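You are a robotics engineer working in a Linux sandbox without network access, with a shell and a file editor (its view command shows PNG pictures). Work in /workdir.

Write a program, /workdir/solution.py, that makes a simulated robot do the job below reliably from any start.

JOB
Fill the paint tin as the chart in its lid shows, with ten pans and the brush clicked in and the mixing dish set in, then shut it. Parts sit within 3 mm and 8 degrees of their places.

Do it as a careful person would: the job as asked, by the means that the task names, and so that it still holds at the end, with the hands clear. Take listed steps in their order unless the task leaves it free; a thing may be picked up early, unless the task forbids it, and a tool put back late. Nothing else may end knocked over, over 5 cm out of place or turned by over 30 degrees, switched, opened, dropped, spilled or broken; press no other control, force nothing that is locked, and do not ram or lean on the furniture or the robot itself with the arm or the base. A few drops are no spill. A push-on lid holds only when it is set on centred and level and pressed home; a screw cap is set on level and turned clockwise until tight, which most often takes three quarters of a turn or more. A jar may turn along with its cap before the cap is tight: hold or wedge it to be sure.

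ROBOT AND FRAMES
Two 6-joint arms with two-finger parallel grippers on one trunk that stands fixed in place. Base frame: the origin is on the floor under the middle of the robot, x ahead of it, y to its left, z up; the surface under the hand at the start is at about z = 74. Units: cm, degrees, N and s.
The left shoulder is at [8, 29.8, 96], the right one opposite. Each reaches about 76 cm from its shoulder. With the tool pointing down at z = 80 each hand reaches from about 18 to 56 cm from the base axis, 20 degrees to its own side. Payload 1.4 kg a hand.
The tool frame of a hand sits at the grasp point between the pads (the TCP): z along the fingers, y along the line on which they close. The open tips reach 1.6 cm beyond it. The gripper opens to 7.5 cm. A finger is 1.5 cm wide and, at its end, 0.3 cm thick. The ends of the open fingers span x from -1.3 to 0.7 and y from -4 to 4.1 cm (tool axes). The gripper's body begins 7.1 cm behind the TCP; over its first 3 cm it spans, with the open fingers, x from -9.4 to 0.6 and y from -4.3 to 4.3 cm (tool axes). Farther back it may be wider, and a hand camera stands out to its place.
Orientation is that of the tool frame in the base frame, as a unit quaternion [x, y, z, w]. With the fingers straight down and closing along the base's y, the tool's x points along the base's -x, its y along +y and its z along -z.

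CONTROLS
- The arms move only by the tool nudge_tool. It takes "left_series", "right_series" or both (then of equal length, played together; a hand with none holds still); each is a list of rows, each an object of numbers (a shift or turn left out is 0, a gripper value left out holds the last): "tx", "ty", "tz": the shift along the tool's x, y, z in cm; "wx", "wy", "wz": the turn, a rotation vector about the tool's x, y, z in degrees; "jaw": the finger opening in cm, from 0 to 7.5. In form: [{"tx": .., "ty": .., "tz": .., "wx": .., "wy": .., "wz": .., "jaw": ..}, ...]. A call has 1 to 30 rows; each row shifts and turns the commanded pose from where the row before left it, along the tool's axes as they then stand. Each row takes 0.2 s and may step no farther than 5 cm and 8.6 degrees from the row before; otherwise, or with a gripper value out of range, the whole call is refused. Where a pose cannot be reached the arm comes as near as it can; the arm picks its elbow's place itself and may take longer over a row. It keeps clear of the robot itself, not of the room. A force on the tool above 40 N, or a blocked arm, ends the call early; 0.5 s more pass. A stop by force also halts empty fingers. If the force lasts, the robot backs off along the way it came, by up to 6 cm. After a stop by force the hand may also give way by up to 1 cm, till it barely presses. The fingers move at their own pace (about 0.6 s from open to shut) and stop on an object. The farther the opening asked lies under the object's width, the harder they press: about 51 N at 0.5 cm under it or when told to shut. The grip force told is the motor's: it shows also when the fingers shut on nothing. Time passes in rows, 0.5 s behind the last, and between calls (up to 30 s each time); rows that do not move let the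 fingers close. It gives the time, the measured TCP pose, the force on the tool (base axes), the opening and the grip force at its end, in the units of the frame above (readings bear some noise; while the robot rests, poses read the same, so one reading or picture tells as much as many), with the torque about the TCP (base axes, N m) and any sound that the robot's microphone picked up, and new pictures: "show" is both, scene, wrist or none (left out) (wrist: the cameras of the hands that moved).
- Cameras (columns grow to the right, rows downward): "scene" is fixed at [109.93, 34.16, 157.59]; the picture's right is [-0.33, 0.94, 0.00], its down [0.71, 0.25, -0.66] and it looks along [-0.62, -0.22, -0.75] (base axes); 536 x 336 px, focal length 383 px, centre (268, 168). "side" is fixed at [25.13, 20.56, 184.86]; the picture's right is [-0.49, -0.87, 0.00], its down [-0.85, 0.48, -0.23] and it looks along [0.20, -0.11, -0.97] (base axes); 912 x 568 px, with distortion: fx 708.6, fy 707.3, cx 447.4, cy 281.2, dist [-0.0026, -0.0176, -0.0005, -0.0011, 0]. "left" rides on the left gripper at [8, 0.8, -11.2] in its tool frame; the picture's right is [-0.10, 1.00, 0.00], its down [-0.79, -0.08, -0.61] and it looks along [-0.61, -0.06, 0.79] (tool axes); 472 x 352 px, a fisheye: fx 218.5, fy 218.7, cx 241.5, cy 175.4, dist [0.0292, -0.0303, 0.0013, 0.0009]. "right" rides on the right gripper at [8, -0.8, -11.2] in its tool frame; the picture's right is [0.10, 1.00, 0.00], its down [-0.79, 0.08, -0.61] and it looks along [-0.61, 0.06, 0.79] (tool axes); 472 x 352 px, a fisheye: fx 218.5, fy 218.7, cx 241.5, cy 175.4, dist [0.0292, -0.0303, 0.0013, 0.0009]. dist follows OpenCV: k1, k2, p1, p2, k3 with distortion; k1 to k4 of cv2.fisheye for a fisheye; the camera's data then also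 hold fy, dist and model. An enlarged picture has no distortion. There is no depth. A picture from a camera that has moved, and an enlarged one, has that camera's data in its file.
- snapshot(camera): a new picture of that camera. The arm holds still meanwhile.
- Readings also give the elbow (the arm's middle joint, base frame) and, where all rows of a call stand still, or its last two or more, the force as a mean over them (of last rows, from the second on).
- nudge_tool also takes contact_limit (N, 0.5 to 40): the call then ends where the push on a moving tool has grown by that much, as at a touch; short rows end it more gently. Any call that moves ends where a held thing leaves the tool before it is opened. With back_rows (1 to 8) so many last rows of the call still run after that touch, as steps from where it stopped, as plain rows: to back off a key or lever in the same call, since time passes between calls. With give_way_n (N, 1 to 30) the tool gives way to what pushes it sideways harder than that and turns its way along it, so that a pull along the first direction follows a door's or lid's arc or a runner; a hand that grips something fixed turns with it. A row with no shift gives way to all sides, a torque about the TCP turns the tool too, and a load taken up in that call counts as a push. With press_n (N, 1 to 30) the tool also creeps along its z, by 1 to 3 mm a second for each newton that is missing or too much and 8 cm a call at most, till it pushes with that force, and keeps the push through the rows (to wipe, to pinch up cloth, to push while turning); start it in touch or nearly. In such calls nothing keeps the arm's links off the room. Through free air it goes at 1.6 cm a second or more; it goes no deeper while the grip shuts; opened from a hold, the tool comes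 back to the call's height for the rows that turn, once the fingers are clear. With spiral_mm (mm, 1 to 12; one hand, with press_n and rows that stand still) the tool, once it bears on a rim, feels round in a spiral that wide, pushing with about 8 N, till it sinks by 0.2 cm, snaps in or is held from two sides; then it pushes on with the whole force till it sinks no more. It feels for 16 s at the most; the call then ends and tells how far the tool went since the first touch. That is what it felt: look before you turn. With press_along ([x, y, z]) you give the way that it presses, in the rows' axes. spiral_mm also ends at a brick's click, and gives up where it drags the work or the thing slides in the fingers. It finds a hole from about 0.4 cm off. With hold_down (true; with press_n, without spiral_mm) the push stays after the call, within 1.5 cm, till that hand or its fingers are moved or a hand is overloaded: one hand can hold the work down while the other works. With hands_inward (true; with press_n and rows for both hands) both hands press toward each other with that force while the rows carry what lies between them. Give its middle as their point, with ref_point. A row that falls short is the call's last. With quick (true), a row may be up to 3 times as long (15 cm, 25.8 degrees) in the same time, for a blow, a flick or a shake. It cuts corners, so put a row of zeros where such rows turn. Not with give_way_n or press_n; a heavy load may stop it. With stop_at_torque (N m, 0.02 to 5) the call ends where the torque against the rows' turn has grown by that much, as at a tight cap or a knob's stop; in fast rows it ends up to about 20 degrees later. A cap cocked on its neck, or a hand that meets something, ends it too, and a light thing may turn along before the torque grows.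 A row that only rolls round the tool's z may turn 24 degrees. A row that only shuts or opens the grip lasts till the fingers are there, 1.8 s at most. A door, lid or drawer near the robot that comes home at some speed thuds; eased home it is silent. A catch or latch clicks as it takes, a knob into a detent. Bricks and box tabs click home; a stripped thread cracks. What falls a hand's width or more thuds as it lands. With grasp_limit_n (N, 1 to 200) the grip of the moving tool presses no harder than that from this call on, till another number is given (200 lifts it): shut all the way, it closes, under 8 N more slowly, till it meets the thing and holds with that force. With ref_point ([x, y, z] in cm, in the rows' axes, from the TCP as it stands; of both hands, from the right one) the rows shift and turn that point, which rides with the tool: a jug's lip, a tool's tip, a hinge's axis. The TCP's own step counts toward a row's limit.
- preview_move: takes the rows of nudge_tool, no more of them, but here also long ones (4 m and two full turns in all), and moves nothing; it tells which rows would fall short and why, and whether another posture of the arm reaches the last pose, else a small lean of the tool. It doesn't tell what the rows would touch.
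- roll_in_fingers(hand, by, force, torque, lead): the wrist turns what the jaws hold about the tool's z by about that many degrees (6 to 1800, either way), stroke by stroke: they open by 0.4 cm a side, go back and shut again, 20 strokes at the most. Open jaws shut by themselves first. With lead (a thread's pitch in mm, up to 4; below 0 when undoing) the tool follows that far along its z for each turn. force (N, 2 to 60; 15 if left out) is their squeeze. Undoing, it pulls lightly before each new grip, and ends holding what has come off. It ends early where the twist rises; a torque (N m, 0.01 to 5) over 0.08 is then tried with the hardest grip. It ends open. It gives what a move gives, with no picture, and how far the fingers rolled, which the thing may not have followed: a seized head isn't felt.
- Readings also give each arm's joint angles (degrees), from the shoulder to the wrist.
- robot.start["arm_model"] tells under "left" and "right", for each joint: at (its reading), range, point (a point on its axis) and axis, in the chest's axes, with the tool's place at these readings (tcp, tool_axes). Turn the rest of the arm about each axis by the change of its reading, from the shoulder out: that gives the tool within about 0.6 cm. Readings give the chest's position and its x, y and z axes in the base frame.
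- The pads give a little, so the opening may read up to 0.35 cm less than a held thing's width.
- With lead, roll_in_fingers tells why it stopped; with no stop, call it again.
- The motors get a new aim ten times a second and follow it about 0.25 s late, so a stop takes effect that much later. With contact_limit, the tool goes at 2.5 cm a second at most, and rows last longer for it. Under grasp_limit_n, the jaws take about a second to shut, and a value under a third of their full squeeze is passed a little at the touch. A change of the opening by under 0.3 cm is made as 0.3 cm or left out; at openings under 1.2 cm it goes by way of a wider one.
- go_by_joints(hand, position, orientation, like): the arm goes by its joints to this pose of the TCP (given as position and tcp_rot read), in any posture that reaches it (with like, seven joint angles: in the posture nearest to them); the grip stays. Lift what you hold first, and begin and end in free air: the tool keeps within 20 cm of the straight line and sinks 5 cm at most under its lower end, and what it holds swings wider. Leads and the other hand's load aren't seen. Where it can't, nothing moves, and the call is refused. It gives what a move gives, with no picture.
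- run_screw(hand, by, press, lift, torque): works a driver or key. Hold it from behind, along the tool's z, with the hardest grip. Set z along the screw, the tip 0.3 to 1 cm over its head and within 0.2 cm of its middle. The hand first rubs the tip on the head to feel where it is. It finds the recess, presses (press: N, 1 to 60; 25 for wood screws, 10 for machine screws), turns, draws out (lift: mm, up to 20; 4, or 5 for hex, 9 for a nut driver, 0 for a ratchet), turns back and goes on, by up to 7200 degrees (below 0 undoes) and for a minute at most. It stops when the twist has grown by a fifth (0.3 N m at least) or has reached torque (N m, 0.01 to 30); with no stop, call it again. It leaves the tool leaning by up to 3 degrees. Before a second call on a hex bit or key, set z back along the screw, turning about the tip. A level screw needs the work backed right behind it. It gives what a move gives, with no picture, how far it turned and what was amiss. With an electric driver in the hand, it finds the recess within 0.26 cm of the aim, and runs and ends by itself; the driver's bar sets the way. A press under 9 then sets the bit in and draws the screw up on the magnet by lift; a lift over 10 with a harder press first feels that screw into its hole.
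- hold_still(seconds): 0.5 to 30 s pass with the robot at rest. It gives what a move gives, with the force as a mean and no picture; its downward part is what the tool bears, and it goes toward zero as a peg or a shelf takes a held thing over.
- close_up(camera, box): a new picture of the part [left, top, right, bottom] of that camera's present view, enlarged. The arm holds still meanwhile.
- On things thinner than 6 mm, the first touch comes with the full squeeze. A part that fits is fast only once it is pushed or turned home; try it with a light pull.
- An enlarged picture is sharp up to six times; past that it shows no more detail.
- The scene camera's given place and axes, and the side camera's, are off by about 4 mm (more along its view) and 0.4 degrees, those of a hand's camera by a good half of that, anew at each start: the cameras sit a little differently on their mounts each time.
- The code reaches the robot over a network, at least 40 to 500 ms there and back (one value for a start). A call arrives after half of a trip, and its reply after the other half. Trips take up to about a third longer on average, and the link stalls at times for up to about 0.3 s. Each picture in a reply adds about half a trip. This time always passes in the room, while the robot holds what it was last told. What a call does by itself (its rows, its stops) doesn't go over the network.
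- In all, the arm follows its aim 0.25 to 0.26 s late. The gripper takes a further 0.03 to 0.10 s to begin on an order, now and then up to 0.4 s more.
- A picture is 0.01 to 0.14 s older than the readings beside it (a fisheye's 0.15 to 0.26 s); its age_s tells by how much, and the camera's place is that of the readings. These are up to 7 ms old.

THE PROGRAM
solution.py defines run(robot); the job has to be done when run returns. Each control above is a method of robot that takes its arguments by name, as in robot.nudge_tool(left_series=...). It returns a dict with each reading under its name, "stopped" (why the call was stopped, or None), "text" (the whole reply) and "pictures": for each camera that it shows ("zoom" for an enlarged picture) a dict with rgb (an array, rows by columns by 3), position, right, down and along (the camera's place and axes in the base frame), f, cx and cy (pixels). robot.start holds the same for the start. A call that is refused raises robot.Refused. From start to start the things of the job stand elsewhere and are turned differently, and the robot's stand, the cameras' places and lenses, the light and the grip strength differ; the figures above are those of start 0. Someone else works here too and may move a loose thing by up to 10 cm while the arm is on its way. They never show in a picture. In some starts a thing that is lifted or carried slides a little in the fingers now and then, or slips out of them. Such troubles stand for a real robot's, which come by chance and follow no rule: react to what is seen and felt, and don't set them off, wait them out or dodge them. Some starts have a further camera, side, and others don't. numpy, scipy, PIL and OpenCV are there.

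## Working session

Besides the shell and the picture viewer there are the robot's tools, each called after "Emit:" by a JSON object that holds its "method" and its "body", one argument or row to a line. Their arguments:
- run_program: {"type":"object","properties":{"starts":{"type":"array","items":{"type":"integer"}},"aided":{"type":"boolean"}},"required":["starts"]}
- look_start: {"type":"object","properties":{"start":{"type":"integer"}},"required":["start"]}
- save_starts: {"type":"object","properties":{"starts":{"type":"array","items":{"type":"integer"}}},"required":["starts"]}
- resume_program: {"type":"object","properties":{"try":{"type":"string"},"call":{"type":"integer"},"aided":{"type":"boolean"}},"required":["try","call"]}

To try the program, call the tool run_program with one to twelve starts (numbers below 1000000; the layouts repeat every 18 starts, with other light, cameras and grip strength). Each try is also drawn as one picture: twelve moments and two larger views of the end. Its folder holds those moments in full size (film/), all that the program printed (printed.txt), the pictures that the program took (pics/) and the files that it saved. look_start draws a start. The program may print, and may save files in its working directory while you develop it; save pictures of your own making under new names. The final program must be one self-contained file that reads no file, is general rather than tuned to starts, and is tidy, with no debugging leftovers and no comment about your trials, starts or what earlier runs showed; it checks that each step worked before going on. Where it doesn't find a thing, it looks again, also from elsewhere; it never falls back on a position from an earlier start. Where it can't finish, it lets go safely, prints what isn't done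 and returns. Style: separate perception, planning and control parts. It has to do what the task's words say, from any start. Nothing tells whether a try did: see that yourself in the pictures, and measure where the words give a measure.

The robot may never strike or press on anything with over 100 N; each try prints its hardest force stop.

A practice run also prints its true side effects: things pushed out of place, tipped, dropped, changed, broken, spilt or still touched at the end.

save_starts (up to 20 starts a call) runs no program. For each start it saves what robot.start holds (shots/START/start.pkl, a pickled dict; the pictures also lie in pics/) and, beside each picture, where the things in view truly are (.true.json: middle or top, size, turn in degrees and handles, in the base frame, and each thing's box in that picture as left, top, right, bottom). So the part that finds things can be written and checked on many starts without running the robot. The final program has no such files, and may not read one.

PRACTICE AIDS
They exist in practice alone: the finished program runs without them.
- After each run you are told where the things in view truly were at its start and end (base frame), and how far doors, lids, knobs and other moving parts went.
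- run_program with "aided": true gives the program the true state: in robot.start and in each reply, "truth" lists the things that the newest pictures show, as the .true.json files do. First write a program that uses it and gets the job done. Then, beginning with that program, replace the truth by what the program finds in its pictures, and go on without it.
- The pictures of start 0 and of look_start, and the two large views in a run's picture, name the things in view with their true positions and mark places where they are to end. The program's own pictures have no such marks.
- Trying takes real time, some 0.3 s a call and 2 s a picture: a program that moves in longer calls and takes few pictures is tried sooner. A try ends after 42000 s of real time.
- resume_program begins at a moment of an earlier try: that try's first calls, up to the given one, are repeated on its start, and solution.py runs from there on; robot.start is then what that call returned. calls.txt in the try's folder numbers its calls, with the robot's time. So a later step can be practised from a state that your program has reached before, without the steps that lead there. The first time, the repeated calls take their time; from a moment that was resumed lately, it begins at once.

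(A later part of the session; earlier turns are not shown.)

```bash
cd /workdir && cat src/x2.py && cat build.py && cat lg.py
```

```text
import pickle,sys,traceback
np.set_printoptions(precision=2, suppress=True, linewidth=250, legacy='1.25')
LOG=[]; CLOCK=[0]
def _f(a):
    if isinstance(a,(float,np.floating)): return '%.2f'%a
    if isinstance(a,(list,tuple)): return '('+' '.join(_f(x) for x in a)+')'
    return str(a)
def dbg(tag,*a):
    if tag=='view':
        v=a[0]; LOG.append(dict(view={k:b for k,b in v.__dict__.items() if k not in('rgb','whiteness','cover')},png=cv2.imencode('.jpg',v.rgb,[1,97,cv2.IMWRITE_JPEG_SAMPLING_FACTOR,cv2.IMWRITE_JPEG_SAMPLING_FACTOR_444])[1],cover=cv2.imencode('.png',v.cover)[1],notes=[])); return
    if tag=='data':
        LOG[-1].update(a[0]); return
    line=tag+' '+' '.join(_f(x) for x in a); print('%d|%d|%d'%(CLOCK[0],CALLS[0],len(LOG)-1),line)
    if LOG: LOG[-1]['notes'].append(line)
CALLS=[0]
class _Spy:
    def __init__(s,r): s.r=r; s.start=r.start; s.Refused=r.Refused; s.truth={}
    def __getattr__(s,n):
        def f(**k):
            r=getattr(s.r,n)(**k); CALLS[0]+=1; CLOCK[0]=r.get('clock',CLOCK[0])
            for t in r.get('truth',[]): s.truth[t['name']]=t
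            if r.get('stopped') or 'out of reach' in r.get('text',''): h='left' if 'left' in str(r.get('stopped') or k) else 'right'; dbg('STOP',n,str(r.get('stopped'))[:70],[l[:110] for l in r['text'].splitlines() if 'reach' in l],np.round(r[h+'_joint angles']),r[h+'_contact_force'])
            for l in r.get('text','').splitlines():
                if l.startswith('heard') and 'snap' not in l: dbg(l)
            return r
        return f
_run=run
def run(robot):
    global SPY
    SPY=_Spy(robot)
    try: _run(SPY)
    finally: pickle.dump(LOG,open('log.pkl','wb'))

def LIDNOW(hand):
    r=SPY.r.nudge_tool(**{hand.side+'_series':[{}]},show='scene'); T={t['name']:t for t in r.get('truth',[])}
    return round(180-T.get('paint tin lid',{}).get('now',999),1),[T.get('paint tin',{}).get(k) for k in('centre','yaw','tilt')]
import glob,sys,re
s=''.join(open(f).read().rstrip('\n')+'\n\n\n' for f in sorted(glob.glob('/workdir/src/[a-w]_*.py')))
if len(sys.argv)==1: s=''.join(l for l in s.splitlines(True) if not l.lstrip().startswith('dbg('))
for f in sys.argv[1:]: s+=open(f).read()+'\n'
compile(s,'solution.py','exec')
open('/workdir/solution.py','w').write(s.rstrip('\n')+'\n')
import sys,re,glob
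# usage: lg.py RUN[_startS] [t0 t1] [-x pattern to drop] [-g pattern to keep]
a=sys.argv[1:]; drop=keep=None
if '-x' in a: i=a.index('-x'); drop=a[i+1]; del a[i:i+2]
if '-g' in a: i=a.index('-g'); keep=a[i+1]; del a[i:i+2]
r=a[0].split('_'); t0,t1=(int(a[1]),int(a[2])) if len(a)>2 else (0,1e9)
for d in sorted(glob.glob('/workdir/runs/%03d_start%s'%(int(r[0]),r[1] if len(r)>1 else '*'))):
    print('==',d[14:]); last=None
    for l in open(d+'/printed.txt'):
        l=re.sub(r'\[ ','[',re.sub(r' +',' ',l.rstrip())); m=re.match(r'(\d+)\|\d+\|-?\d+ (\S+ ?\S*)',l)
        if m and not t0<=int(m[1])<=t1: continue
        if drop and re.search(drop,l) or keep and m and not re.search(keep,l): continue
        if m and m[2]==last and 'STOP' in l: continue
        last=m and m[2]; print(l[:170])
```

```bash
cd /workdir
python3 build.py src/x2.py && wc -l solution.py
```

```text
2550 solution.py
```

Emit:
{"method": "run_program", "body": {
  "starts": [0,15,2],
  "aided": true
}}

```text
start 0: the program ran to its end; ended at 1244 s after 824 calls; force stops 0; side effects: none; picture: runs/031_start0/film.png
truly, at the start (base frame, cm): paint tin middle [43.9, 14.4, 75.4], turned 58.0 degrees; mixing dish middle [66.7, 15.8, 75.3], turned 33.0 degrees; yellow paint pan middle [64.1, 32.8, 75.3], turned -132.0 degrees; orange paint pan middle [58.9, -4.4, 75.3], turned -87.0 degrees; red paint pan middle [46.6, 38.3, 75.3], turned 85.0 degrees; pink paint pan middle [42.0, -15.2, 75.3], turned -122.0 degrees; purple paint pan middle [51.5, 34.2, 75.3], turned 50.0 degrees; blue paint pan middle [49.7, -8.4, 75.3], turned 43.0 degrees; teal paint pan middle [53.6, -26.2, 75.3], turned 0.0 degrees; green paint pan middle [69.0, 25.7, 75.3], turned -161.0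 degrees; brown paint pan middle [66.6, 1.7, 75.3], turned -122.0 degrees; black paint pan middle [50.1, 48.4, 75.3], turned 55.0 degrees; pocket brush middle [64.2, 45.2, 75.8], turned -90.0 degrees; paint tin lid middle [33.9, 20.7, 75.4], turned to 180.0 degrees (shut 0.0, open 180.0); white paint pan middle [48.6, -19.8, 75.3], turned -91.0 degrees; grey paint pan middle [56.1, 33.3, 75.3], turned -80.0 degrees
truly, at the end (base frame, cm): paint tin middle [44.0, 14.7, 75.4], turned 58.0 degrees; mixing dish middle [47.1, 19.6, 75.7], turned 58.0 degrees; yellow paint pan middle [38.1, 10.4, 75.7], turned -122.0 degrees; orange paint pan middle [39.2, 12.3, 75.7], turned -122.0 degrees; red paint pan middle [40.4, 14.1, 75.7], turned -123.0 degrees; pink paint pan middle [41.6, 16.0, 75.7], turned -122.0 degrees; purple paint pan middle [42.8, 17.9, 75.7], turned 58.0 degrees; blue paint pan middle [42.6, 7.5, 75.7], turned 57.0 degrees; teal paint pan middle [43.8, 9.4, 75.7], turned 57.0 degrees; green paint pan middle [45.0, 11.3, 75.7], turned -121.0 degrees; brown paint pan middle [46.2, 13.1, 75.7], turned 58.0 degrees; black paint pan middle [47.3, 15.0, 75.7], turned 58.0 degrees; pocket brush middle [42.6, 12.6, 75.8], turned 58.0 degrees; grey paint pan middle [56.1, 33.3, 75.3], turned -79.0 degrees; white paint pan middle [48.6, -19.8, 75.3], turned -91.0 degrees; paint tin lid middle [44.0, 14.7, 76.8], turned to -0.0 degrees (shut 0.0, open 180.0)
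truly, parts that move: paint tin lid turns from 0 (shut) to 180 (open) degrees: 180 at the start, -0 to 180 on the way, -0 at the end
|751|255 see tin (1.00 296 [-0.08  0.09 -0.03  0.17  0.15  0.03] [0.43])
1122|751|255 on clips 0.02 -0.20
1122|751|255 sunk 0.10 0.12 [-5.   0.8  4.2] ()
1124|752|255 press 6 [-1.6  0.9  8.9] ()
1126|753|255 press 11 [-2.   0.8 13.9] ()
1127|754|255 press 16 [-1.5  0.4 17.1] (heard: snap)
1133|759|256 see tin (0.99 322 [-0.16 -0.12  0.12 -0.27 -0.14 -0.26] [0.46])
1133|760|257 seated brush (0.89 [-0.    0.01  0.08  0.17  0.    0.04])
1133|760|257 DONE brush True True
1133|760|257 FILLED ()
1138|763|258 see shut None
1138|764|259 see tin (1.00 411 [-0.48  0.   -0.27  0.55 -0.33 -0.36] [0.05])
1138|764|259 LID open False
1138|764|259 swing 2.55 1 [ 3.69 17.55  2.29] 0 100.00
1152|770|260 see tin (0.92 207 [ 0.82 -0.2   0.39 -1.06 -0.31  3.42] [2.7])
1155|772|261 see tin (0.91 244 [ 0.13 -0.16  0.1  -1.12  0.03  0.15] [3.96])
1155|772|261 pinch [-0.2  -0.08  0.96]
1158|774|262 see tin (0.91 241 [ 0.02 -0.   -0.02 -0.41  0.04  0.07] [4.36])
1158|774|262 pinch [ 0.11 -0.05  0.23]
1161|776|263 see tin (0.90 240 [-0.01  0.01 -0.02 -0.01  0.03  0.  ] [4.37])
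1161|776|263 pinch [ 0.07 -0.14  0.22]
1164|778|264 see tin (0.91 239 [ 0.02  0.01  0.09  0.05 -0.09 -0.05] [4.32])
1164|778|264 pinch [ 0.12 -0.16  0.16]
1167|780|265 see tin (0.91 239 [ 0.02 -0.01 -0.   -0.02  0.01  0.14] [4.35])
1167|780|265 pinch [ 0.18 -0.05  0.27]
1170|782|266 see tin (0.91 245 [-0.01 -0.   -0.04 -0.    0.02 -0.09] [4.36])
1170|782|266 pinch [-0.09 -0.05  0.03]
1171|783|266 pinched 0.18
1171|784|267 see tin (0.91 238 [ 0.   -0.05  0.01 -0.06 -0.02 -0.02] [4.36])
1176|785|267 firm [ 0.    0.16 -0.05  0.39  0.64 -0.3 ] 0.21 [-4.9 -3.4  3.7] (95.50 ((44.00 14.70 75.50) 58.00 0))
1182|788|267 left lid (95.50 ((44.00 14.70 75.40) 58.00 0))
1196|794|268 see shut None
1196|795|269 see tin None
1196|795|269 LID standing False
1209|799|269 pushed [-6.6  3.  -0.3] (177.40 ((44.00 14.70 75.40) 58.00 0))
1216|803|270 see shut (1.00 128 [-0.8   0.3  -0.71  0.18  0.64 -3.5 ])
1216|803|270 LID down False
1219|806|271 see shut (1.00 128 [ 0.73  0.12  0.14  0.53 -0.11  0.02])
1222|808|272 see shut (1.00 128 [ 0.39 -0.   -0.   -0.31  0.01  0.16])
1222|808|272 poke 0.46
1226|810|273 see shut (1.00 128 [ 0.01  0.03 -0.04 -0.07  0.02  0.03])
1226|810|273 poke 0.11
1232|813|273 press 6 [-5.   2.1  5.3] ()
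1233|814|273 heard: click 
1233|814|273 press 11 [-4.6  2.1 11. ] (heard: click)
1239|819|274 see shut (1.00 128 [-1.01 -0.01 -0.37  2.4  -0.11 -0.12])
1239|819|274 LID down True
The tin is filled and shut.

start 15: the program ran to its end; ended at 1384 s after 892 calls; force stops 0; side effects: none; picture: runs/031_start15/film.png
truly, at the start (base frame, cm): paint tin middle [48.5, 7.0, 75.4], turned -90.0 degrees; mixing dish middle [47.9, 28.5, 75.3], turned -20.0 degrees; yellow paint pan middle [58.3, 32.2, 75.3], turned -65.0 degrees; orange paint pan middle [60.2, -28.6, 75.3], turned 61.0 degrees; red paint pan middle [50.8, 40.7, 75.3], turned -82.0 degrees; pink paint pan middle [37.7, 1.1, 74.5], turned 38.0 degrees; purple paint pan middle [42.5, 42.1, 75.3], turned 52.0 degrees; blue paint pan middle [47.2, -29.5, 75.3], turned 112.0 degrees; teal paint pan middle [68.3, -10.6, 75.3], turned -88.0 degrees; green paint pan middle [41.4, 32.6, 75.3], turned -110.0 degrees; brown paint pan middle [61.6, -3.9, 75.3], turned 114.0 degrees; black paint pan middle [55.5, 41.1, 75.3], turned 46.0 degrees; pocket brush middle [64.2, 40.2, 75.8], turned -90.0 degrees; white paint pan middle [48.6, -24.8, 75.3], turned -91.0 degrees
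truly, at the end (base frame, cm): paint tin middle [48.4, 3.9, 75.4], turned -61.0 degrees; mixing dish middle [51.1, -1.2, 75.7], turned 118.0 degrees; yellow paint pan middle [47.5, 11.2, 75.7], turned 118.0 degrees; orange paint pan middle [48.6, 9.2, 75.7], turned 119.0 degrees; red paint pan middle [49.6, 7.3, 75.7], turned 118.0 degrees; pink paint pan middle [50.7, 5.4, 75.7], turned 119.0 degrees; purple paint pan middle [51.7, 3.4, 75.7], turned -61.0 degrees; blue paint pan middle [42.8, 8.6, 75.7], turned -62.0 degrees; teal paint pan middle [43.8, 6.7, 75.7], turned -62.0 degrees; green paint pan middle [44.9, 4.7, 75.7], turned 118.0 degrees; brown paint pan middle [45.9, 2.8, 75.7], turned 119.0 degrees; black paint pan middle [47.0, 0.9, 75.7], turned -61.0 degrees; pocket brush middle [47.2, 6.1, 75.9], turned -61.0 degrees; white paint pan middle [48.6, -24.8, 75.3], turned -91.0 degrees; grey paint pan middle [56.1, 28.3, 75.3], turned -80.0 degrees
truly, parts that move: paint tin lid turns from 0 (shut) to 180 (open) degrees: 180 at the start, -0 to 180 on the way, -0 at the end

1283|825|313 see shut (0.97 87 [ 0.08  0.34 -0.41  2.28 -0.36 -0.  ])
1283|825|313 poke 0.72
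1286|827|314 see shut (0.99 99 [-0.01 -0.02 -0.04 -0.32 -0.22 -0.35])
1286|827|314 poke 0.14
1291|829|314 press 6 [-1.7 -1.7 11.9] ()
1293|830|314 press 11 [-4.6  1.9 16.3] ()
1294|831|314 press 16 [-4.5 -0.5 21.9] ()
1296|832|314 press 21 [-4.5 -1.8 27.1] ()
1297|833|314 press 26 [-5.2 -2.3 29.2] ()
1299|834|314 STOP nudge_tool stopped in row 3 (left hand): the arm was blocked (hand on something o () [ 39.  60.   0.  58.  52. 103.   7.] (2.00 -2.10 6.60)
1305|839|315 see shut (0.96 123 [ -0.05  -1.65   2.19 -10.06  -1.93  -0.79])
1305|839|315 LID down False
1309|842|316 see shut (0.95 119 [-0.04  0.2   0.26 -0.69 -0.17 -0.29])
1312|844|317 see shut (0.94 91 [-0.02 -0.   -0.24  1.53  0.69  0.39])
1312|844|317 poke 0.24
1316|846|317 press 6 [-5.7  3.9  9.8] ()
1318|847|317 press 11 [-1.2  0.7 14.6] ()
1319|848|317 press 16 [-0.6 -0.2 20. ] ()
1321|849|317 press 21 [-2.6  0.6 24.5] ()
1323|850|317 press 26 [-2.2  0.7 29.2] ()
1324|851|317 STOP nudge_tool stopped in row 3 (left hand): the arm was blocked (hand on something o () [ 39.  68.   0.  43.  68.  90. -23.] (3.20 -1.70 5.30)
1330|856|318 see shut (0.98 125 [ 0.03 -0.1   0.01 -1.62 -0.67 -0.02])
1330|856|318 LID down False
1334|859|319 see shut (0.98 115 [-0.1  -0.12  0.14 -0.28  0.24 -0.37])
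1337|861|320 see shut (0.96 97 [ 0.07  0.24 -0.1   1.65  0.32  0.4 ])
1337|861|320 poke 0.10
1341|863|320 press 6 [-5.1  4.1  8. ] ()
1343|864|320 press 11 [-1.5  0.7 13.9] ()
1345|865|320 press 16 [-4.6  3.3 19.7] ()
1346|866|320 press 21 [-2.5  1.5 24.8] ()
1348|867|320 press 26 [-2.9  0.6 28.7] ()
1349|868|320 STOP nudge_tool stopped in row 4 (left hand): the arm was blocked (hand on something o () [ 39.  68.   0.  42.  69.  90. -22.] (3.30 -3.40 6.50)
1356|873|321 see shut (0.97 124 [ 0.02 -0.06 -0.01 -1.04 -0.63 -0.01])
1356|873|321 LID down False
1359|876|322 see shut (0.94 114 [-0.07 -0.1   0.11 -0.09  0.11 -0.45])
1363|878|323 see shut (0.92 96 [ 0.05  0.17 -0.09  1.14  0.38  0.3 ])
1363|878|323 poke 0.10
1367|880|323 press 6 [ 1.8 -1.6  8.4] ()
1369|881|323 press 11 [-1.  -0.4 13.5] ()
1370|882|323 press 16 [ 1.7 -1.7 19.7] ()
1372|883|323 press 21 [-1.7  2.3 23.7] ()
1374|884|323 press 26 [-1.5  0.1 27.6] ()
1375|885|323 STOP nudge_tool stopped in row 4 (left hand): the arm was blocked (hand on something o () [ 39.  68.   0.  43.  69.  90. -23.] (3.80 -1.70 5.20)
Not done: the lid was not heard and seen to shut.

start 2: the program ran to its end; ended at 1409 s after 914 calls; force stops 0; side effects: none; picture: runs/031_start2/film.png
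truly, at the start (base frame, cm): paint tin middle [44.2, 6.5, 75.4], turned 2.0 degrees; mixing dish middle [56.0, 47.8, 75.3], turned -77.0 degrees; yellow paint pan middle [54.5, 38.7, 75.3], turned 72.0 degrees; orange paint pan middle [60.4, -17.0, 75.3], turned -104.0 degrees; red paint pan middle [62.7, 24.0, 75.3], turned 17.0 degrees; pink paint pan middle [35.4, -10.7, 74.5], turned 15.0 degrees; purple paint pan middle [39.6, 38.0, 74.9], turned -145.0 degrees; blue paint pan middle [46.2, -30.2, 75.3], turned 160.0 degrees; teal paint pan middle [57.3, -9.6, 75.3], turned -15.0 degrees; green paint pan middle [68.7, 11.0, 75.3], turned -16.0 degrees; brown paint pan middle [53.5, -34.0, 75.3], turned 166.0 degrees; black paint pan middle [47.3, 42.9, 75.3], turned -113.0 degrees; pocket brush middle [64.2, 40.2, 75.8], turned -90.0 degrees; paint tin lid middle [43.8, 18.3, 75.4], turned to 180.0 degrees (shut 0.0, open 180.0); white paint pan middle [48.6, -24.8, 75.3], turned -91.0 degrees; grey paint pan middle [56.1, 28.3, 75.3], turned -80.0 degrees
truly, at the end (base frame, cm): paint tin middle [44.3, 6.6, 75.4], turned 2.0 degrees; mixing dish middle [50.0, 6.8, 75.7], turned -178.0 degrees; yellow paint pan middle [37.4, 9.0, 75.7], turned 2.0 degrees; orange paint pan middle [39.6, 9.1, 75.7], turned -178.0 degrees; red paint pan middle [41.8, 9.2, 75.7], turned 2.0 degrees; pink paint pan middle [44.0, 9.3, 75.7], turned 3.0 degrees; purple paint pan middle [46.2, 9.4, 75.7], turned -178.0 degrees; blue paint pan middle [37.6, 3.6, 75.7], turned -178.0 degrees; teal paint pan middle [39.8, 3.7, 75.7], turned 2.0 degrees; green paint pan middle [42.0, 3.8, 75.7], turned 2.0 degrees; brown paint pan middle [44.2, 3.9, 75.7], turned -178.0 degrees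; black paint pan middle [46.4, 4.0, 75.7], turned -177.0 degrees; pocket brush middle [41.8, 6.5, 75.8], turned 2.0 degrees; white paint pan middle [48.6, -24.8, 75.3], turned -91.0 degrees; grey paint pan middle [56.1, 28.3, 75.3], turned -79.0 degrees
truly, parts that move: paint tin lid turns from 0 (shut) to 180 (open) degrees: 180 at the start, -0 to 180 on the way, -0 at the end
839|242 aim (0.82 0.18 [38.59 32.11 74.1 ])
1299|841|243 astride (0.77 [0.03 0.49 0.04] 1.93)
1300|842|243 gripped 0.73
1309|847|244 see tin (0.99 323 [ 0.09  0.01 -0.12  0.39 -0.31  0.15] [-0.21])
1312|848|244 line up 0.06
1312|849|245 held (0.88 [-0.04  0.08  0.   -0.03  0.    0.93])
1312|850|246 see tin (0.99 308 [ 0.18  0.09 -0.06  0.03 -0.07  0.33] [-0.18])
1315|851|246 line up 0.04
1315|852|247 held (0.88 [-0.    0.    0.   -0.03  0.    0.05])
1315|853|248 see tin (0.99 307 [ 0.02  0.    0.05 -0.04 -0.    0.  ] [-0.1])
1318|855|249 see tin (1.00 304 [-0.03 -0.08 -0.07  0.16  0.01 -0.02] [-0.2])
1318|855|249 on clips 0.05 0.18
1318|855|249 sunk 0.05 0.12 [-2.2  1.1  7. ] ()
1320|856|249 press 6 [-2.9  2.7  7.4] ()
1321|857|249 press 11 [-0.1  0.4 13. ] (heard: snap)
1327|862|250 see tin (0.97 322 [-0.2   0.09  0.16  0.13  0.16 -0.16] [-0.25])
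1327|863|251 seated brush (0.86 [ 0.04  0.26  0.08 -1.85 -0.   -0.79])
1327|863|251 DONE brush True True
1327|863|251 FILLED ()
1331|866|252 see shut None
1331|867|253 see tin (1.00 382 [-0.15  0.36 -0.14 -1.2  -0.2   0.02] [0.37])
1331|867|253 LID open False
1331|867|253 swing 3.24 0 [-8.75 11.81  2.29] 20 100.00
1336|870|254 see tin (0.96 337 [ 0.46 -0.74  0.23 -3.79 -1.17  0.47] [3.16])
1339|872|255 see tin (0.88 304 [ 0.07 -0.02 -0.08 -0.56  0.    0.19] [3.93])
1339|872|255 pinch [-0.03  0.1   1.17]
1342|874|256 see tin (0.81 277 [-0.01  0.01 -0.01 -0.18 -0.01  0.21] [4.07])
1342|874|256 pinch [0.16 0.2  0.02]
1344|875|256 pinched 0.20
1344|876|257 see tin (0.82 259 [ 0.05 -0.04  0.05 -0.24 -0.36 -0.1 ] [4.2])
1348|877|257 firm [ 0.32 -0.17 -0.53 -0.07  0.65  1.09] 0.20 [-3.   3.4  2.3] (74.60 ((44.20 6.60 75.60) 2.00 2))
1352|879|257 swung [ 0.46 -0.02 -0.56 -0.26  0.8   0.54] 0.26 [-2.6  5.5  2. ] (91.20 ((44.30 6.60 75.50) 2.00 0))
1359|882|257 left lid (91.20 ((44.30 6.60 75.40) 2.00 0))
1364|885|258 see shut None
1364|886|259 see tin None
1364|886|259 LID standing False
1376|890|259 pushed [-5.5  4.3  1.1] (177.50 ((44.30 6.60 75.40) 2.00 0))
1383|894|260 see shut (1.00 128 [-0.21  0.8  -0.44  2.44  0.71 -0.02])
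1383|894|260 LID down False
1387|897|261 see shut (1.00 128 [ 0.01 -0.45  0.51 -0.65  0.5  -0.51])
1390|899|262 see shut (1.00 128 [ 0.14  0.22 -0.31  1.18  0.1   0.12])
1390|899|262 poke 0.25
1397|903|262 heard: click 
1397|903|262 press 6 [-5.1  3.1  5.5] (heard: click)
1403|908|263 see shut (1.00 128 [-0.22  0.3  -0.49  2.06 -0.49  0.34])
1403|908|263 LID down True
The tin is filled and shut.
```

```bash
cd /workdir && python3 lg.py 31_15 1100 1306 -x "see tin"; grep -n "heard\|STOP" runs/031_start15/printed.txt | cut -c1-150 | tail -30
```

```text
== 031_start15
1102|711|272 take (0.84 0.05 [-0. 0.01 -0.01 0.12 0.13 -0.09])
1104|712|272 gripped 2.89
1116|718|273 line up 0.27
1116|719|274 held (0.48 [-0.01 -0.03 0.08 0.66 0.58 0.14])
1120|721|275 line up 0.02
1120|722|276 held (0.47 [0.01 -0.01 -0.02 -0.35 -0.01 -0.1 ])
1123|725|278 sunk 0.11 -0.04 [-5.9 3.9 0.6] ()
1125|726|278 press 6 [-1.7 0.6 5.2] ()
1132|732|280 seated dish (0.79 [-0. -0.03 0.02 0.01 -0.37 0.07])
1132|732|280 DONE dish True False
1132|732|280 PART brush 0 brush [63.77 40.3 75.2 ]
1139|735|281 hover brush ((brush 0.94)) [-0.44 0.31 0.57 0.26 -0. 0.28]
1139|735|281 plan 3.34 4 16 0.90 True
1143|737|282 aim (0.90 1.77 [64.1 40.34 75.89])
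1146|739|283 aim (0.90 0.89 [64.19 40.23 75.68])
1149|741|284 aim (0.89 0.50 [64.2 40.25 75.65])
1151|743|285 astride (0.83 [0.05 -0.11 -0.01] 0.44)
1153|744|285 gripped 0.75
1164|750|286 line up 0.15
1164|751|287 held (0.73 [0. 0.04 -0. -0.53 -0. -0.04])
1168|753|288 line up 0.01
1168|754|289 held (0.70 [0. 0. 0. 0.24 -0. 0.01])
1171|757|291 on clips 0.03 0.19
1171|757|291 sunk 0.07 0.12 [-3.7 2. 4.2] ()
1173|758|291 press 6 [-5.2 2.6 7.9] ()
1175|759|291 press 11 [-4.1 1.9 11.8] ()
1176|760|291 press 16 [-0.6 0.3 16.8] ()
1178|761|291 press 21 [-2.5 1.7 23.4] (heard: snap)
1184|767|293 seated brush (0.87 [0. 0.05 0.08 -0.59 -0. -0.04])
1184|767|293 DONE brush True True
1184|767|293 FILLED ()
1189|770|294 see shut None
1189|771|295 LID open False
1193|776|298 spot [76.24 13.21 75.2 ] 5.49 ()
1193|776|298 drag (0 [-4.56 -5.75 2.18] [2.77 0.69 0.01 -0.03 -0.36 28. ])
1202|781|300 pinch [0.12 -0.02 1.3 ]
1205|783|301 pinch [0.23 -0.04 -0. ]
1207|784|301 pinched 0.26
1218|791|302 swing 6.24 0 [-0.81 17.55 2.29] 0 90.00
1225|796|304 pinch [0.06 -0.49 1.14]
1228|798|305 pinch [0.03 0.03 0.08]
1230|799|305 pinched 0.21
1236|801|306 firm [-0.03 -0.49 0.09 1.35 0.41 -1.21] 0.18 [-1.5 1. 3.3] (89.80 ((48.30 3.90 75.40) -62.00 0))
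1241|804|306 left lid (89.80 ((48.30 3.90 75.40) -62.00 0))
1249|807|307 see shut None
1249|808|308 LID standing False
1263|812|308 pushed [0.5 0.9 2.9] (177.50 ((48.30 3.90 75.40) -62.00 0))
1269|816|309 see shut (0.96 123 [-0.15 -0.16 -0.5 -2.98 -0.94 -0.08])
1269|816|309 LID down False
1273|819|310 see shut (0.95 98 [0.13 0.49 -0.7 5.5 2.06 0.46])
1276|821|311 see shut (0.98 89 [-0.03 0.88 -0.54 2.61 0.21 0.67])
1276|821|311 poke 0.97
1280|822|311 heard: click
1280|823|312 see shut (0.95 84 [-0.01 0.21 -0.34 3.16 0.37 0.23])
1280|823|312 poke 0.72
1283|825|313 see shut (0.97 87 [0.08 0.34 -0.41 2.28 -0.36 -0. ])
1283|825|313 poke 0.72
1286|827|314 see shut (0.99 99 [-0.01 -0.02 -0.04 -0.32 -0.22 -0.35])
1286|827|314 poke 0.14
1291|829|314 press 6 [-1.7 -1.7 11.9] ()
1293|830|314 press 11 [-4.6 1.9 16.3] ()
1294|831|314 press 16 [-4.5 -0.5 21.9] ()
1296|832|314 press 21 [-4.5 -1.8 27.1] ()
1297|833|314 press 26 [-5.2 -2.3 29.2] ()
1299|834|314 STOP nudge_tool stopped in row 3 (left hand): the arm was blocked (hand on something o () [39. 60. 0. 58. 52. 103. 7.] (2.00 -2.10 6.60)
1305|839|315 see shut (0.96 123 [-0.05 -1.65 2.19 -10.06 -1.93 -0.79])
1305|839|315 LID down False
Not done: the lid was not heard and seen to shut.
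37:101|73|28 press 21 [-0.8  1.2 22.5] (heard: snap)
61:150|106|39 press 21 [-1.7  0.7 22.7] (heard: snap)
84:203|139|50 press 21 [-1.3 -0.4 22.9] (heard: snap)
118:332|216|70 press 16 [-4.5  1.7 17.1] (heard: snap)
150:403|258|85 press 21 [ 0.7  0.1 23.1] (heard: snap)
179:470|297|98 press 21 [-0.9  1.1 23.2] (heard: snap)
253:637|406|141 press 21 [-1.5 -1.7 23.1] (heard: snap)
287:707|452|160 press 16 [-2.9  2.7 17. ] (heard: snap)
352:875|560|201 press 16 [-1.1 -2.  19.4] (heard: snap)
469:1069|692|266 press 16 [ 0.8 -0.3 18.2] (heard: snap)
515:1178|761|291 press 21 [-2.5  1.7 23.4] (heard: snap)
552:1280|822|311 heard: click 
564:1299|834|314 STOP nudge_tool stopped in row 3 (left hand): the arm was blocked (hand on something o () [ 39.  60.   0.  58.  52. 103.   7.] (2.00 
575:1324|851|317 STOP nudge_tool stopped in row 3 (left hand): the arm was blocked (hand on something o () [ 39.  68.   0.  43.  68.  90. -23.] (3.20 
586:1349|868|320 STOP nudge_tool stopped in row 4 (left hand): the arm was blocked (hand on something o () [ 39.  68.   0.  42.  69.  90. -22.] (3.30 
597:1375|885|323 STOP nudge_tool stopped in row 4 (left hand): the arm was blocked (hand on something o () [ 39.  68.   0.  43.  69.  90. -23.] (3.80 
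598:Not done: the lid was not heard and seen to shut.
```

View /workdir/runs/031_start15/film.png

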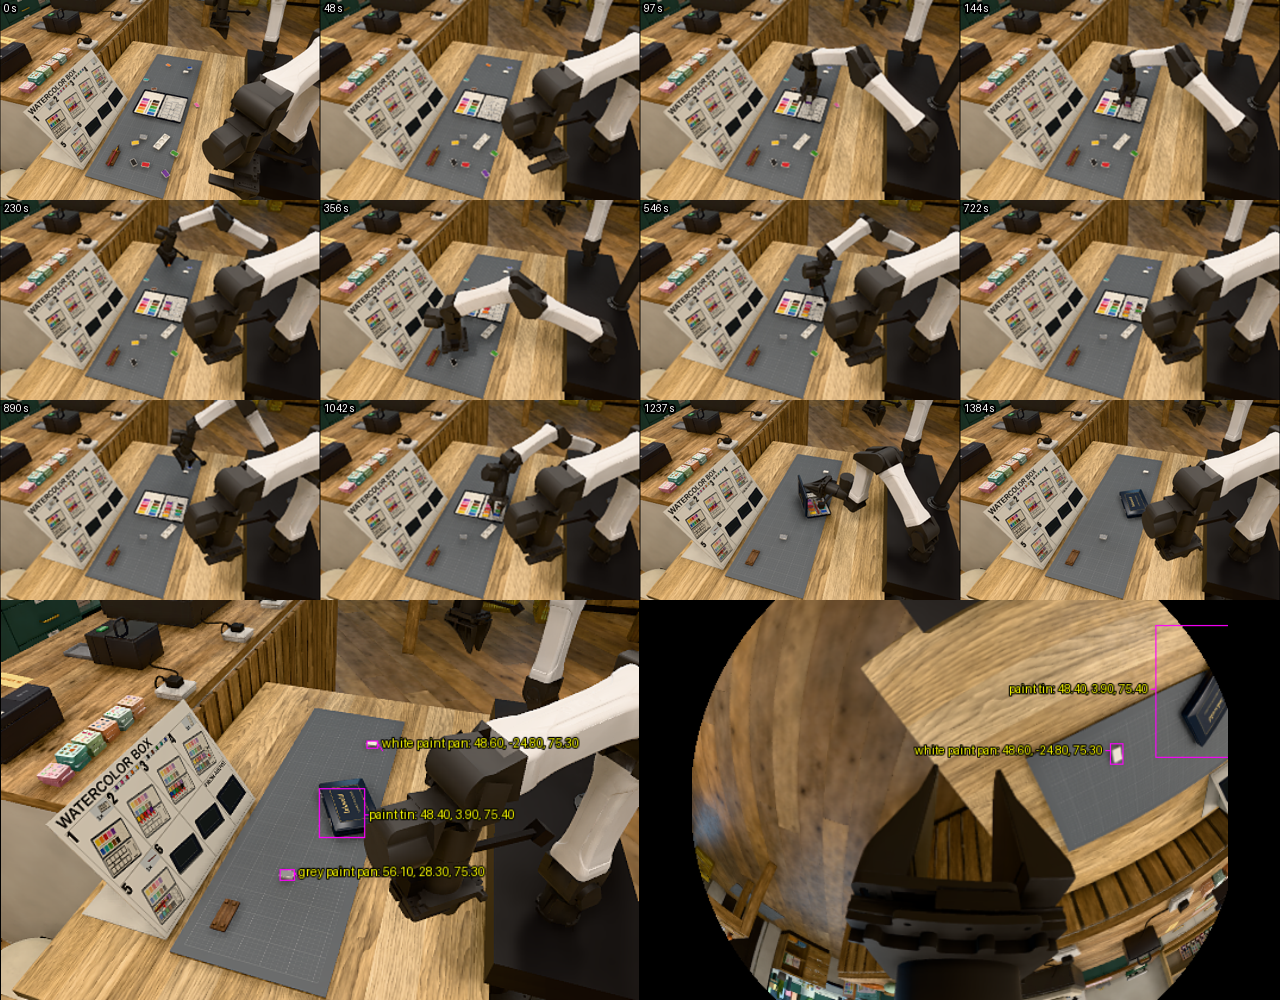

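```bash
cd /workdir && cat src/d_find.py && cat src/b_edges.py
```

```text
# =============================================================================
# Perception: finding the tin
# =============================================================================


def tin_template(cell):
    """How white the open tin is from above, about its hinge, with zero mean."""
    x, y = np.meshgrid(np.arange(-9.0, 9.01, cell), np.arange(-12.0, 12.01, cell) + 5.9)
    white = np.zeros(x.shape, np.float32)
    white[(np.abs(x) < 8.45) & (np.abs(y) < 5.45)] = 0.8
    white[(np.abs(x) < 8.3) & (np.abs(y - LID_Y) < 5.3)] = 1.0
    for cell_x, cell_y in CELLS:
        white[(np.abs(x - cell_x) < 0.9) & (np.abs(y - LID_Y - cell_y) < 1.7)] = 0.1
    white -= ndimage.gaussian_filter(white, 1.5 / cell, mode="constant", cval=0.35)
    return white - white.mean()


def search_tin(view, guess, span, turns, cell):
    """The pose near the guess, within a span and by one of the turns, that looks most like the tin."""
    template = tin_template(cell)
    best, best_pose = -np.inf, guess
    for angle in turns:
        hinge = guess @ shift(y=5.9) @ spin(z=angle)
        x_range, y_range = (-9.0 - span, 9.01 + span), (-12.0 - span, 12.01 + span)
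        image, seen = view.plan_view(hinge @ shift(z=0.5), x_range, y_range, cell)
        white, seen = image.min(axis=2).astype(np.float32), seen.astype(np.float32)
        blurred = [cv2.GaussianBlur(a, (0, 0), 1.5 / cell) for a in (white * seen, seen)]
        detail = (white - blurred[0] / (blurred[1] + 1e-3)) * seen
        _, score, _, spot = cv2.minMaxLoc(cv2.matchTemplate(detail, template, cv2.TM_CCORR))
        if score > best:
            best, best_pose = score, hinge @ shift(spot[0] * cell - span, spot[1] * cell - span - 5.9)
    return best_pose


def fit_tin(view, guess, raised=0.0, reaches=(1.0, 0.8, 0.6, 0.45, 0.3, 0.2, 0.12, 0.1)):
    """The fit of the open tin. If its lid seems to have risen, the base is also sought from the lid."""
    def fit(start, widths):
        return fit_edges([(view, tin_edges)], start, [2, 2, 2, 6, 6, 6, 2], widths, [raised])

    fits = [fit(guess, reaches)]
    if abs(fits[0].extra[0] - raised) > 2.5:
        fits.append(fit(fits[0].pose @ lid_frame(fits[0].extra[0] - raised), reaches[-4:]))
    return max(fits, key=lambda fit: fit.share)


def best_tin(view, guesses, raised, chart):
    """The first good fit of the open tin from any of the guesses, else the best fair one, or None."""
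    fair = []
    for guess, options in guesses:
        fit = fit_tin(view, guess, raised, **options)
        if fit.share > 0.68 and fit.count > 80 and fit.pose[2, 2] > 0.9 and shows_chart(view, fit, chart):
            if fit.share > 0.85:
                return fit
            fair.append(fit)
    return max(fair, key=lambda fit: fit.share, default=None)


def find_tin(view, guess, span, chart=None):
    """The fit of the open tin, turned any way, within a span of the guess; or None."""
    def guesses():
        for height in (0.0, 2.0, -2.0, 4.0):
            rough = search_tin(view, shift(z=height) @ guess, span, np.arange(0, 360, 8), 0.5)
            for flip in (0, 180):
                flipped = rough @ HINGE @ spin(z=flip) @ inverse(HINGE)
                yield search_tin(view, flipped, 1.5, (-6, -3, 0, 3, 6), 0.25), {}

    return best_tin(view, guesses(), 0.0, chart)


def track_tin(view, guess, raised, chart):
    """The fit of the open tin, searched the more widely the less it is where it was; or None."""
    def guesses():
        yield guess, {"reaches": (0.25, 0.2, 0.12, 0.1)}
        yield guess, {}
        for start in (guess, pose(turn([0, 0, heading(guess[:3, 0])]), [*guess[:2, 3], TABLE_Z + 0.8])):
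            for height in (0.0, -1.7, 1.7):
                yield search_tin(view, shift(z=height) @ start, 4.5, (-8, -4, 0, 4, 8), 0.25), {}

    return best_tin(view, guesses(), raised, chart) or find_tin(view, guess, 13.0, chart)


def find_shut_tin(view, guess):
    """The fit of the shut tin, by the gold line on its lid, near the guess; or None."""
    cell, span = 0.2, 12.0
    scale = view.scale_at(apply(guess, [0, 0, LID_TOP]))
    red, _, blue = np.moveaxis(view.rgb.astype(np.float32), 2, 0)
    size = int(0.4 * scale + 4) | 1
    thin = cv2.morphologyEx((red - blue) / (red + blue + 60), cv2.MORPH_TOPHAT, np.ones((size, size)))
    lines = copy.copy(view)
    lines.rgb = cv2.GaussianBlur(np.clip(thin, 0.05, 0.2) - 0.05, (0, 0), 0.15 * scale)
    x, y = np.meshgrid(*(np.arange(-half - 1.4, half + 1.41, cell) for half in LABEL_HALF))
    beyond = np.maximum(np.abs(x) - LABEL_HALF[0], np.abs(y) - LABEL_HALF[1])
    template = (np.exp(-(beyond / 0.35) ** 2) - 0.4 * np.exp(-(beyond / 0.9) ** 2)).astype(np.float32)
    found = []
    for height, angle in itertools.product((0.0, -1.3, 1.3), range(-40, 41, 4)):
        tin = guess @ shift(z=height) @ spin(z=angle)
        ranges = [(-half - 1.4 - span, half + 1.41 + span) for half in LABEL_HALF]
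        image, seen = lines.plan_view(tin @ shift(z=LID_TOP), *ranges, cell)
        _, score, _, spot = cv2.minMaxLoc(cv2.matchTemplate(image * seen, template, cv2.TM_CCORR))
        found.append((score, tin @ shift(*(np.array(spot) * cell - span))))
    sights = [(view.in_channel((thin - 0.02) / 0.4), label_edges)]
    fits = [fit_edges(sights, tin, [2, 2, 2, 6, 6, 6, 0.03], (0.6, 0.45, 0.3, 0.2, 0.15, 0.12), [2.0 / scale])
            for _, tin in sorted(found, key=lambda pair: -pair[0])[:3]]
    return max((fit for fit in fits if fit.share > 0.75 and fit.count > 75), key=lambda fit: fit.count, default=None)
# =============================================================================
# Perception: fitting the edges of a known shape to pictures
# =============================================================================


class Edges:
    """Points along a model's edges, each with its tangent and the way to its whiter side."""

    def __init__(self, rows=None):
        self.rows = np.zeros((0, 10)) if rows is None else rows

    def add(self, start, end, whiter, count, weight=1.0):
        start, end = np.asarray(start, float), np.asarray(end, float)
        rows = np.empty((count, 10))
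        rows[:, :3] = start + np.outer((np.arange(count) + 0.5) / count, end - start)
        rows[:, 3:6], rows[:, 6:9], rows[:, 9] = unit(end - start), whiter, weight
        self.rows = np.vstack([self.rows, rows])

    def placed(self, m):
        rows = self.rows.copy()
        rows[:, :3] = apply(m, rows[:, :3])
        rows[:, 3:6] = rows[:, 3:6] @ m[:3, :3].T
        rows[:, 6:9] = rows[:, 6:9] @ m[:3, :3].T
        return Edges(rows)

    def only(self, keep):
        return Edges(self.rows[keep])

    def __add__(self, other):
        return Edges(np.vstack([self.rows, other.rows]))

    @property
    def points(self):
        return self.rows[:, :3]


def rectangle_sides(centre, half_x, half_y, trim):
    """Start, end and outward direction of the four sides of a level rectangle."""
    centre = np.asarray(centre, float)
    for sign in (-1, 1):
        out = np.array([sign, 0.0, 0.0])
        run = np.array([0.0, half_y - trim, 0.0])
        yield centre + out * half_x - run, centre + out * half_x + run, out
        out = np.array([0.0, sign, 0.0])
        run = np.array([half_x - trim, 0.0, 0.0])
        yield centre + out * half_y - run, centre + out * half_y + run, out


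def search_edges(view, pixels, normals, reach):
    """Along each normal, the offset and contrast of the best step up in whiteness."""
    offsets = np.arange(-reach - 3, reach + 3.01, 0.5)
    spots = pixels[:, None] + normals[:, None] * offsets[:, None]
    side = np.column_stack([-normals[:, 1], normals[:, 0]])[:, None]
    profile = sum(view.sample(view.whiteness, spots + side * k) for k in (-1, 0, 1)) / 3
    slope = ndimage.gaussian_filter1d(profile, 1.3, axis=1, order=1, mode="nearest")
    peak = np.zeros(slope.shape, bool)
    peak[:, 6:-6] = (slope[:, 6:-6] >= slope[:, 5:-7]) & (slope[:, 6:-6] > slope[:, 7:-5])
    score = np.where(peak, slope * np.exp(-0.5 * (offsets / reach) ** 2), -1.0)
    rows, best = np.arange(len(pixels)), np.clip(score.argmax(1), 6, len(offsets) - 7)
    a, b, c = (slope[rows, best + k] for k in (-1, 0, 1))
    fine = np.clip(0.5 * (a - c) / np.minimum(a - 2 * b + c, -1e-6), -1, 1)
    dark, light = (255 * profile[rows, best + k] ** (1 / GAMMA) for k in (-3, 3))
    contrast = np.where(score[rows, best] > 0, (light - dark) / (light + dark + 30), 0.0)
    return offsets[best] + 0.5 * fine, contrast


def match_edges(view, edges, reach):
    """Which edge points are in sight, where the picture has them, their normals and weights."""
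    pixels = view.project(edges.points)
    tangents = unit(view.project(edges.points + 0.01 * edges.rows[:, 3:6]) - pixels)
    normals = np.column_stack([-tangents[:, 1], tangents[:, 0]])
    whiter = view.project(edges.points + 0.01 * edges.rows[:, 6:9]) - pixels
    normals *= np.where(np.sum(normals * whiter, 1) < 0, -1.0, 1.0)[:, None]
    seen = view.shows(pixels, 4) & ~view.covered(pixels) & (edges.rows[:, 9] > 0)
    if not seen.any():
        return seen, np.zeros((0, 2)), np.zeros((0, 2)), np.zeros(0)
    offsets, contrast = search_edges(view, pixels[seen], normals[seen], reach)
    weights = np.clip((contrast - 0.04) / 0.1, 0, 1) * edges.rows[seen, 9]
    return seen, pixels[seen] + normals[seen] * offsets[:, None], normals[seen], weights


class Fit:
    """The outcome of fit_edges."""

    def __init__(self, model_pose, extra, share, count, covariance):
        self.pose, self.extra, self.share, self.count = model_pose, extra, share, count
        self.covariance = covariance

    def doubt(self, point=(0.0, 0.0, 0.0)):
        """The standard deviation, in cm, of the place of a point of the model."""
        x, y, z = point
        lever = np.radians([[0, z, -y], [-z, 0, x], [y, -x, 0]])
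        jacobian = np.hstack([np.eye(3), lever])
        return float(np.sqrt(np.trace(jacobian @ self.covariance[:6, :6] @ jacobian.T)))


def fit_edges(sights, guess, spread, reaches, extra=()):
    """Refine a model's pose, and its further parameters, on its edges in pictures.

    sights pairs each view with a function of (eye, extra) that gives the Edges seen from eye, in
    the model's frame. spread holds how far shift, turn and extra may stray from the guess;
    reaches the search widths, in cm.
    """
    spread, extra = np.asarray(spread, float), np.asarray(extra, float)
    x = np.zeros(len(spread))
    for reach in reaches:
        current = moved(guess, x)
        matches = []
        for view, model in sights:
            eye = apply(inverse(current), view.position)
            edges = model(eye, extra + x[6:])
            width = np.clip(reach * view.scale_at(apply(current, edges.points.mean(0))), 1.5, 60.0)
            seen, spots, normals, weights = match_edges(view, edges.placed(current), width)
            points = edges.points[seen]
            drifts = [model(eye, extra + x[6:] + 0.01 * e).points[seen] - points
                      for e in np.eye(len(extra))]
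            drifts = np.reshape(drifts, (len(extra), len(points), 3)) / 0.01
            matches.append((view, points, drifts, spots, normals, weights, width))
        base = x[6:].copy()

        def misses(x):
            m = moved(guess, x)
            return np.concatenate([
                np.sum((view.project(apply(m, points + np.tensordot(x[6:] - base, drifts, 1)))
                        - spots) * normals, 1)
                for view, points, drifts, spots, normals, _, _ in matches])

        weights = np.concatenate([m[5] for m in matches])
        widths = np.concatenate([np.full(len(m[5]), m[6]) for m in matches])
        miss = misses(x)
        jacobian = np.column_stack([(misses(x + 1e-3 * e) - miss) / 1e-3 for e in np.eye(len(x))])
        step = np.zeros(len(x))
        for softness in (0.6, 0.4, 0.3, 0.3):
            noise = softness * widths
            w = weights / (1 + ((miss + jacobian @ step) / noise) ** 2) ** 2 / noise ** 2
            normal = jacobian.T @ (jacobian * w[:, None]) + np.diag(spread ** -2)
            step = -np.linalg.solve(normal, jacobian.T @ (w * miss) + x / spread ** 2)
        x = x + step
    agree = (np.abs(misses(x)) < np.maximum(0.9, 0.4 * widths)) & (weights > 0.1)
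    return Fit(moved(guess, x), extra + x[6:], agree.sum() / max(len(agree), 1), int(agree.sum()),
               np.linalg.inv(normal))
```

```bash
cd /workdir && cat sv.py && grep -n "def label_edges" -A18 src/c_shapes.py && python3 sv.py 31_15 309 310 311 312 314 315
```

```text
from dev import *
import sys
def load(r):
    r=str(r).split('_'); return pickle.load(open(glob.glob('/workdir/runs/%03d_start%s'%(int(r[0]),r[1] if len(r)>1 else '*'))[0]+'/log.pkl','rb'))
if __name__=='__main__':
    L=load(sys.argv[1]); ids=[int(i) for i in sys.argv[2:]]
    ims=[]
    for i in ids:
        im=unkeep(L[i]).rgb[:,:,::-1]; S=330 if len(ids)>4 else 472
        o=np.zeros((S,S,3),np.uint8); k=S/max(im.shape[:2]); im=cv2.resize(im,None,fx=k,fy=k,interpolation=cv2.INTER_AREA); o[:im.shape[0],:im.shape[1]]=im[:S,:S]; ims.append(o)
    mont(ims,4 if len(ids)>4 else len(ids),'v/m.png',[str(i) for i in ids])
60:def label_edges(eye, extra):
61-    """Both borders of the gold line round the label on the shut lid; extra holds half its width."""
62-    edges = Edges()
63-    for side in (-1, 1):
64-        for a, b, out in rectangle_sides([0, 0, LID_TOP], *(LABEL_HALF + extra[0] * side), 0.6):
65-            edges.add(a, b, -side * out, 12 if out[0] else 20)
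66-    return edges
67-
68-
69-def block_edges(eye, half, taper, radii, density):
70-    """The outline of a white block against darker surroundings.
71-
72-    The block narrows downward by taper a side; radii round its bottom, upright and top edges.
73-    """
74-    def corner(signs):
75-        inset = taper * (signs[2] < 0)
76-        return np.array(signs) * (half - [inset, inset, 0])
77-
78-    def normal(axis, sign):
```

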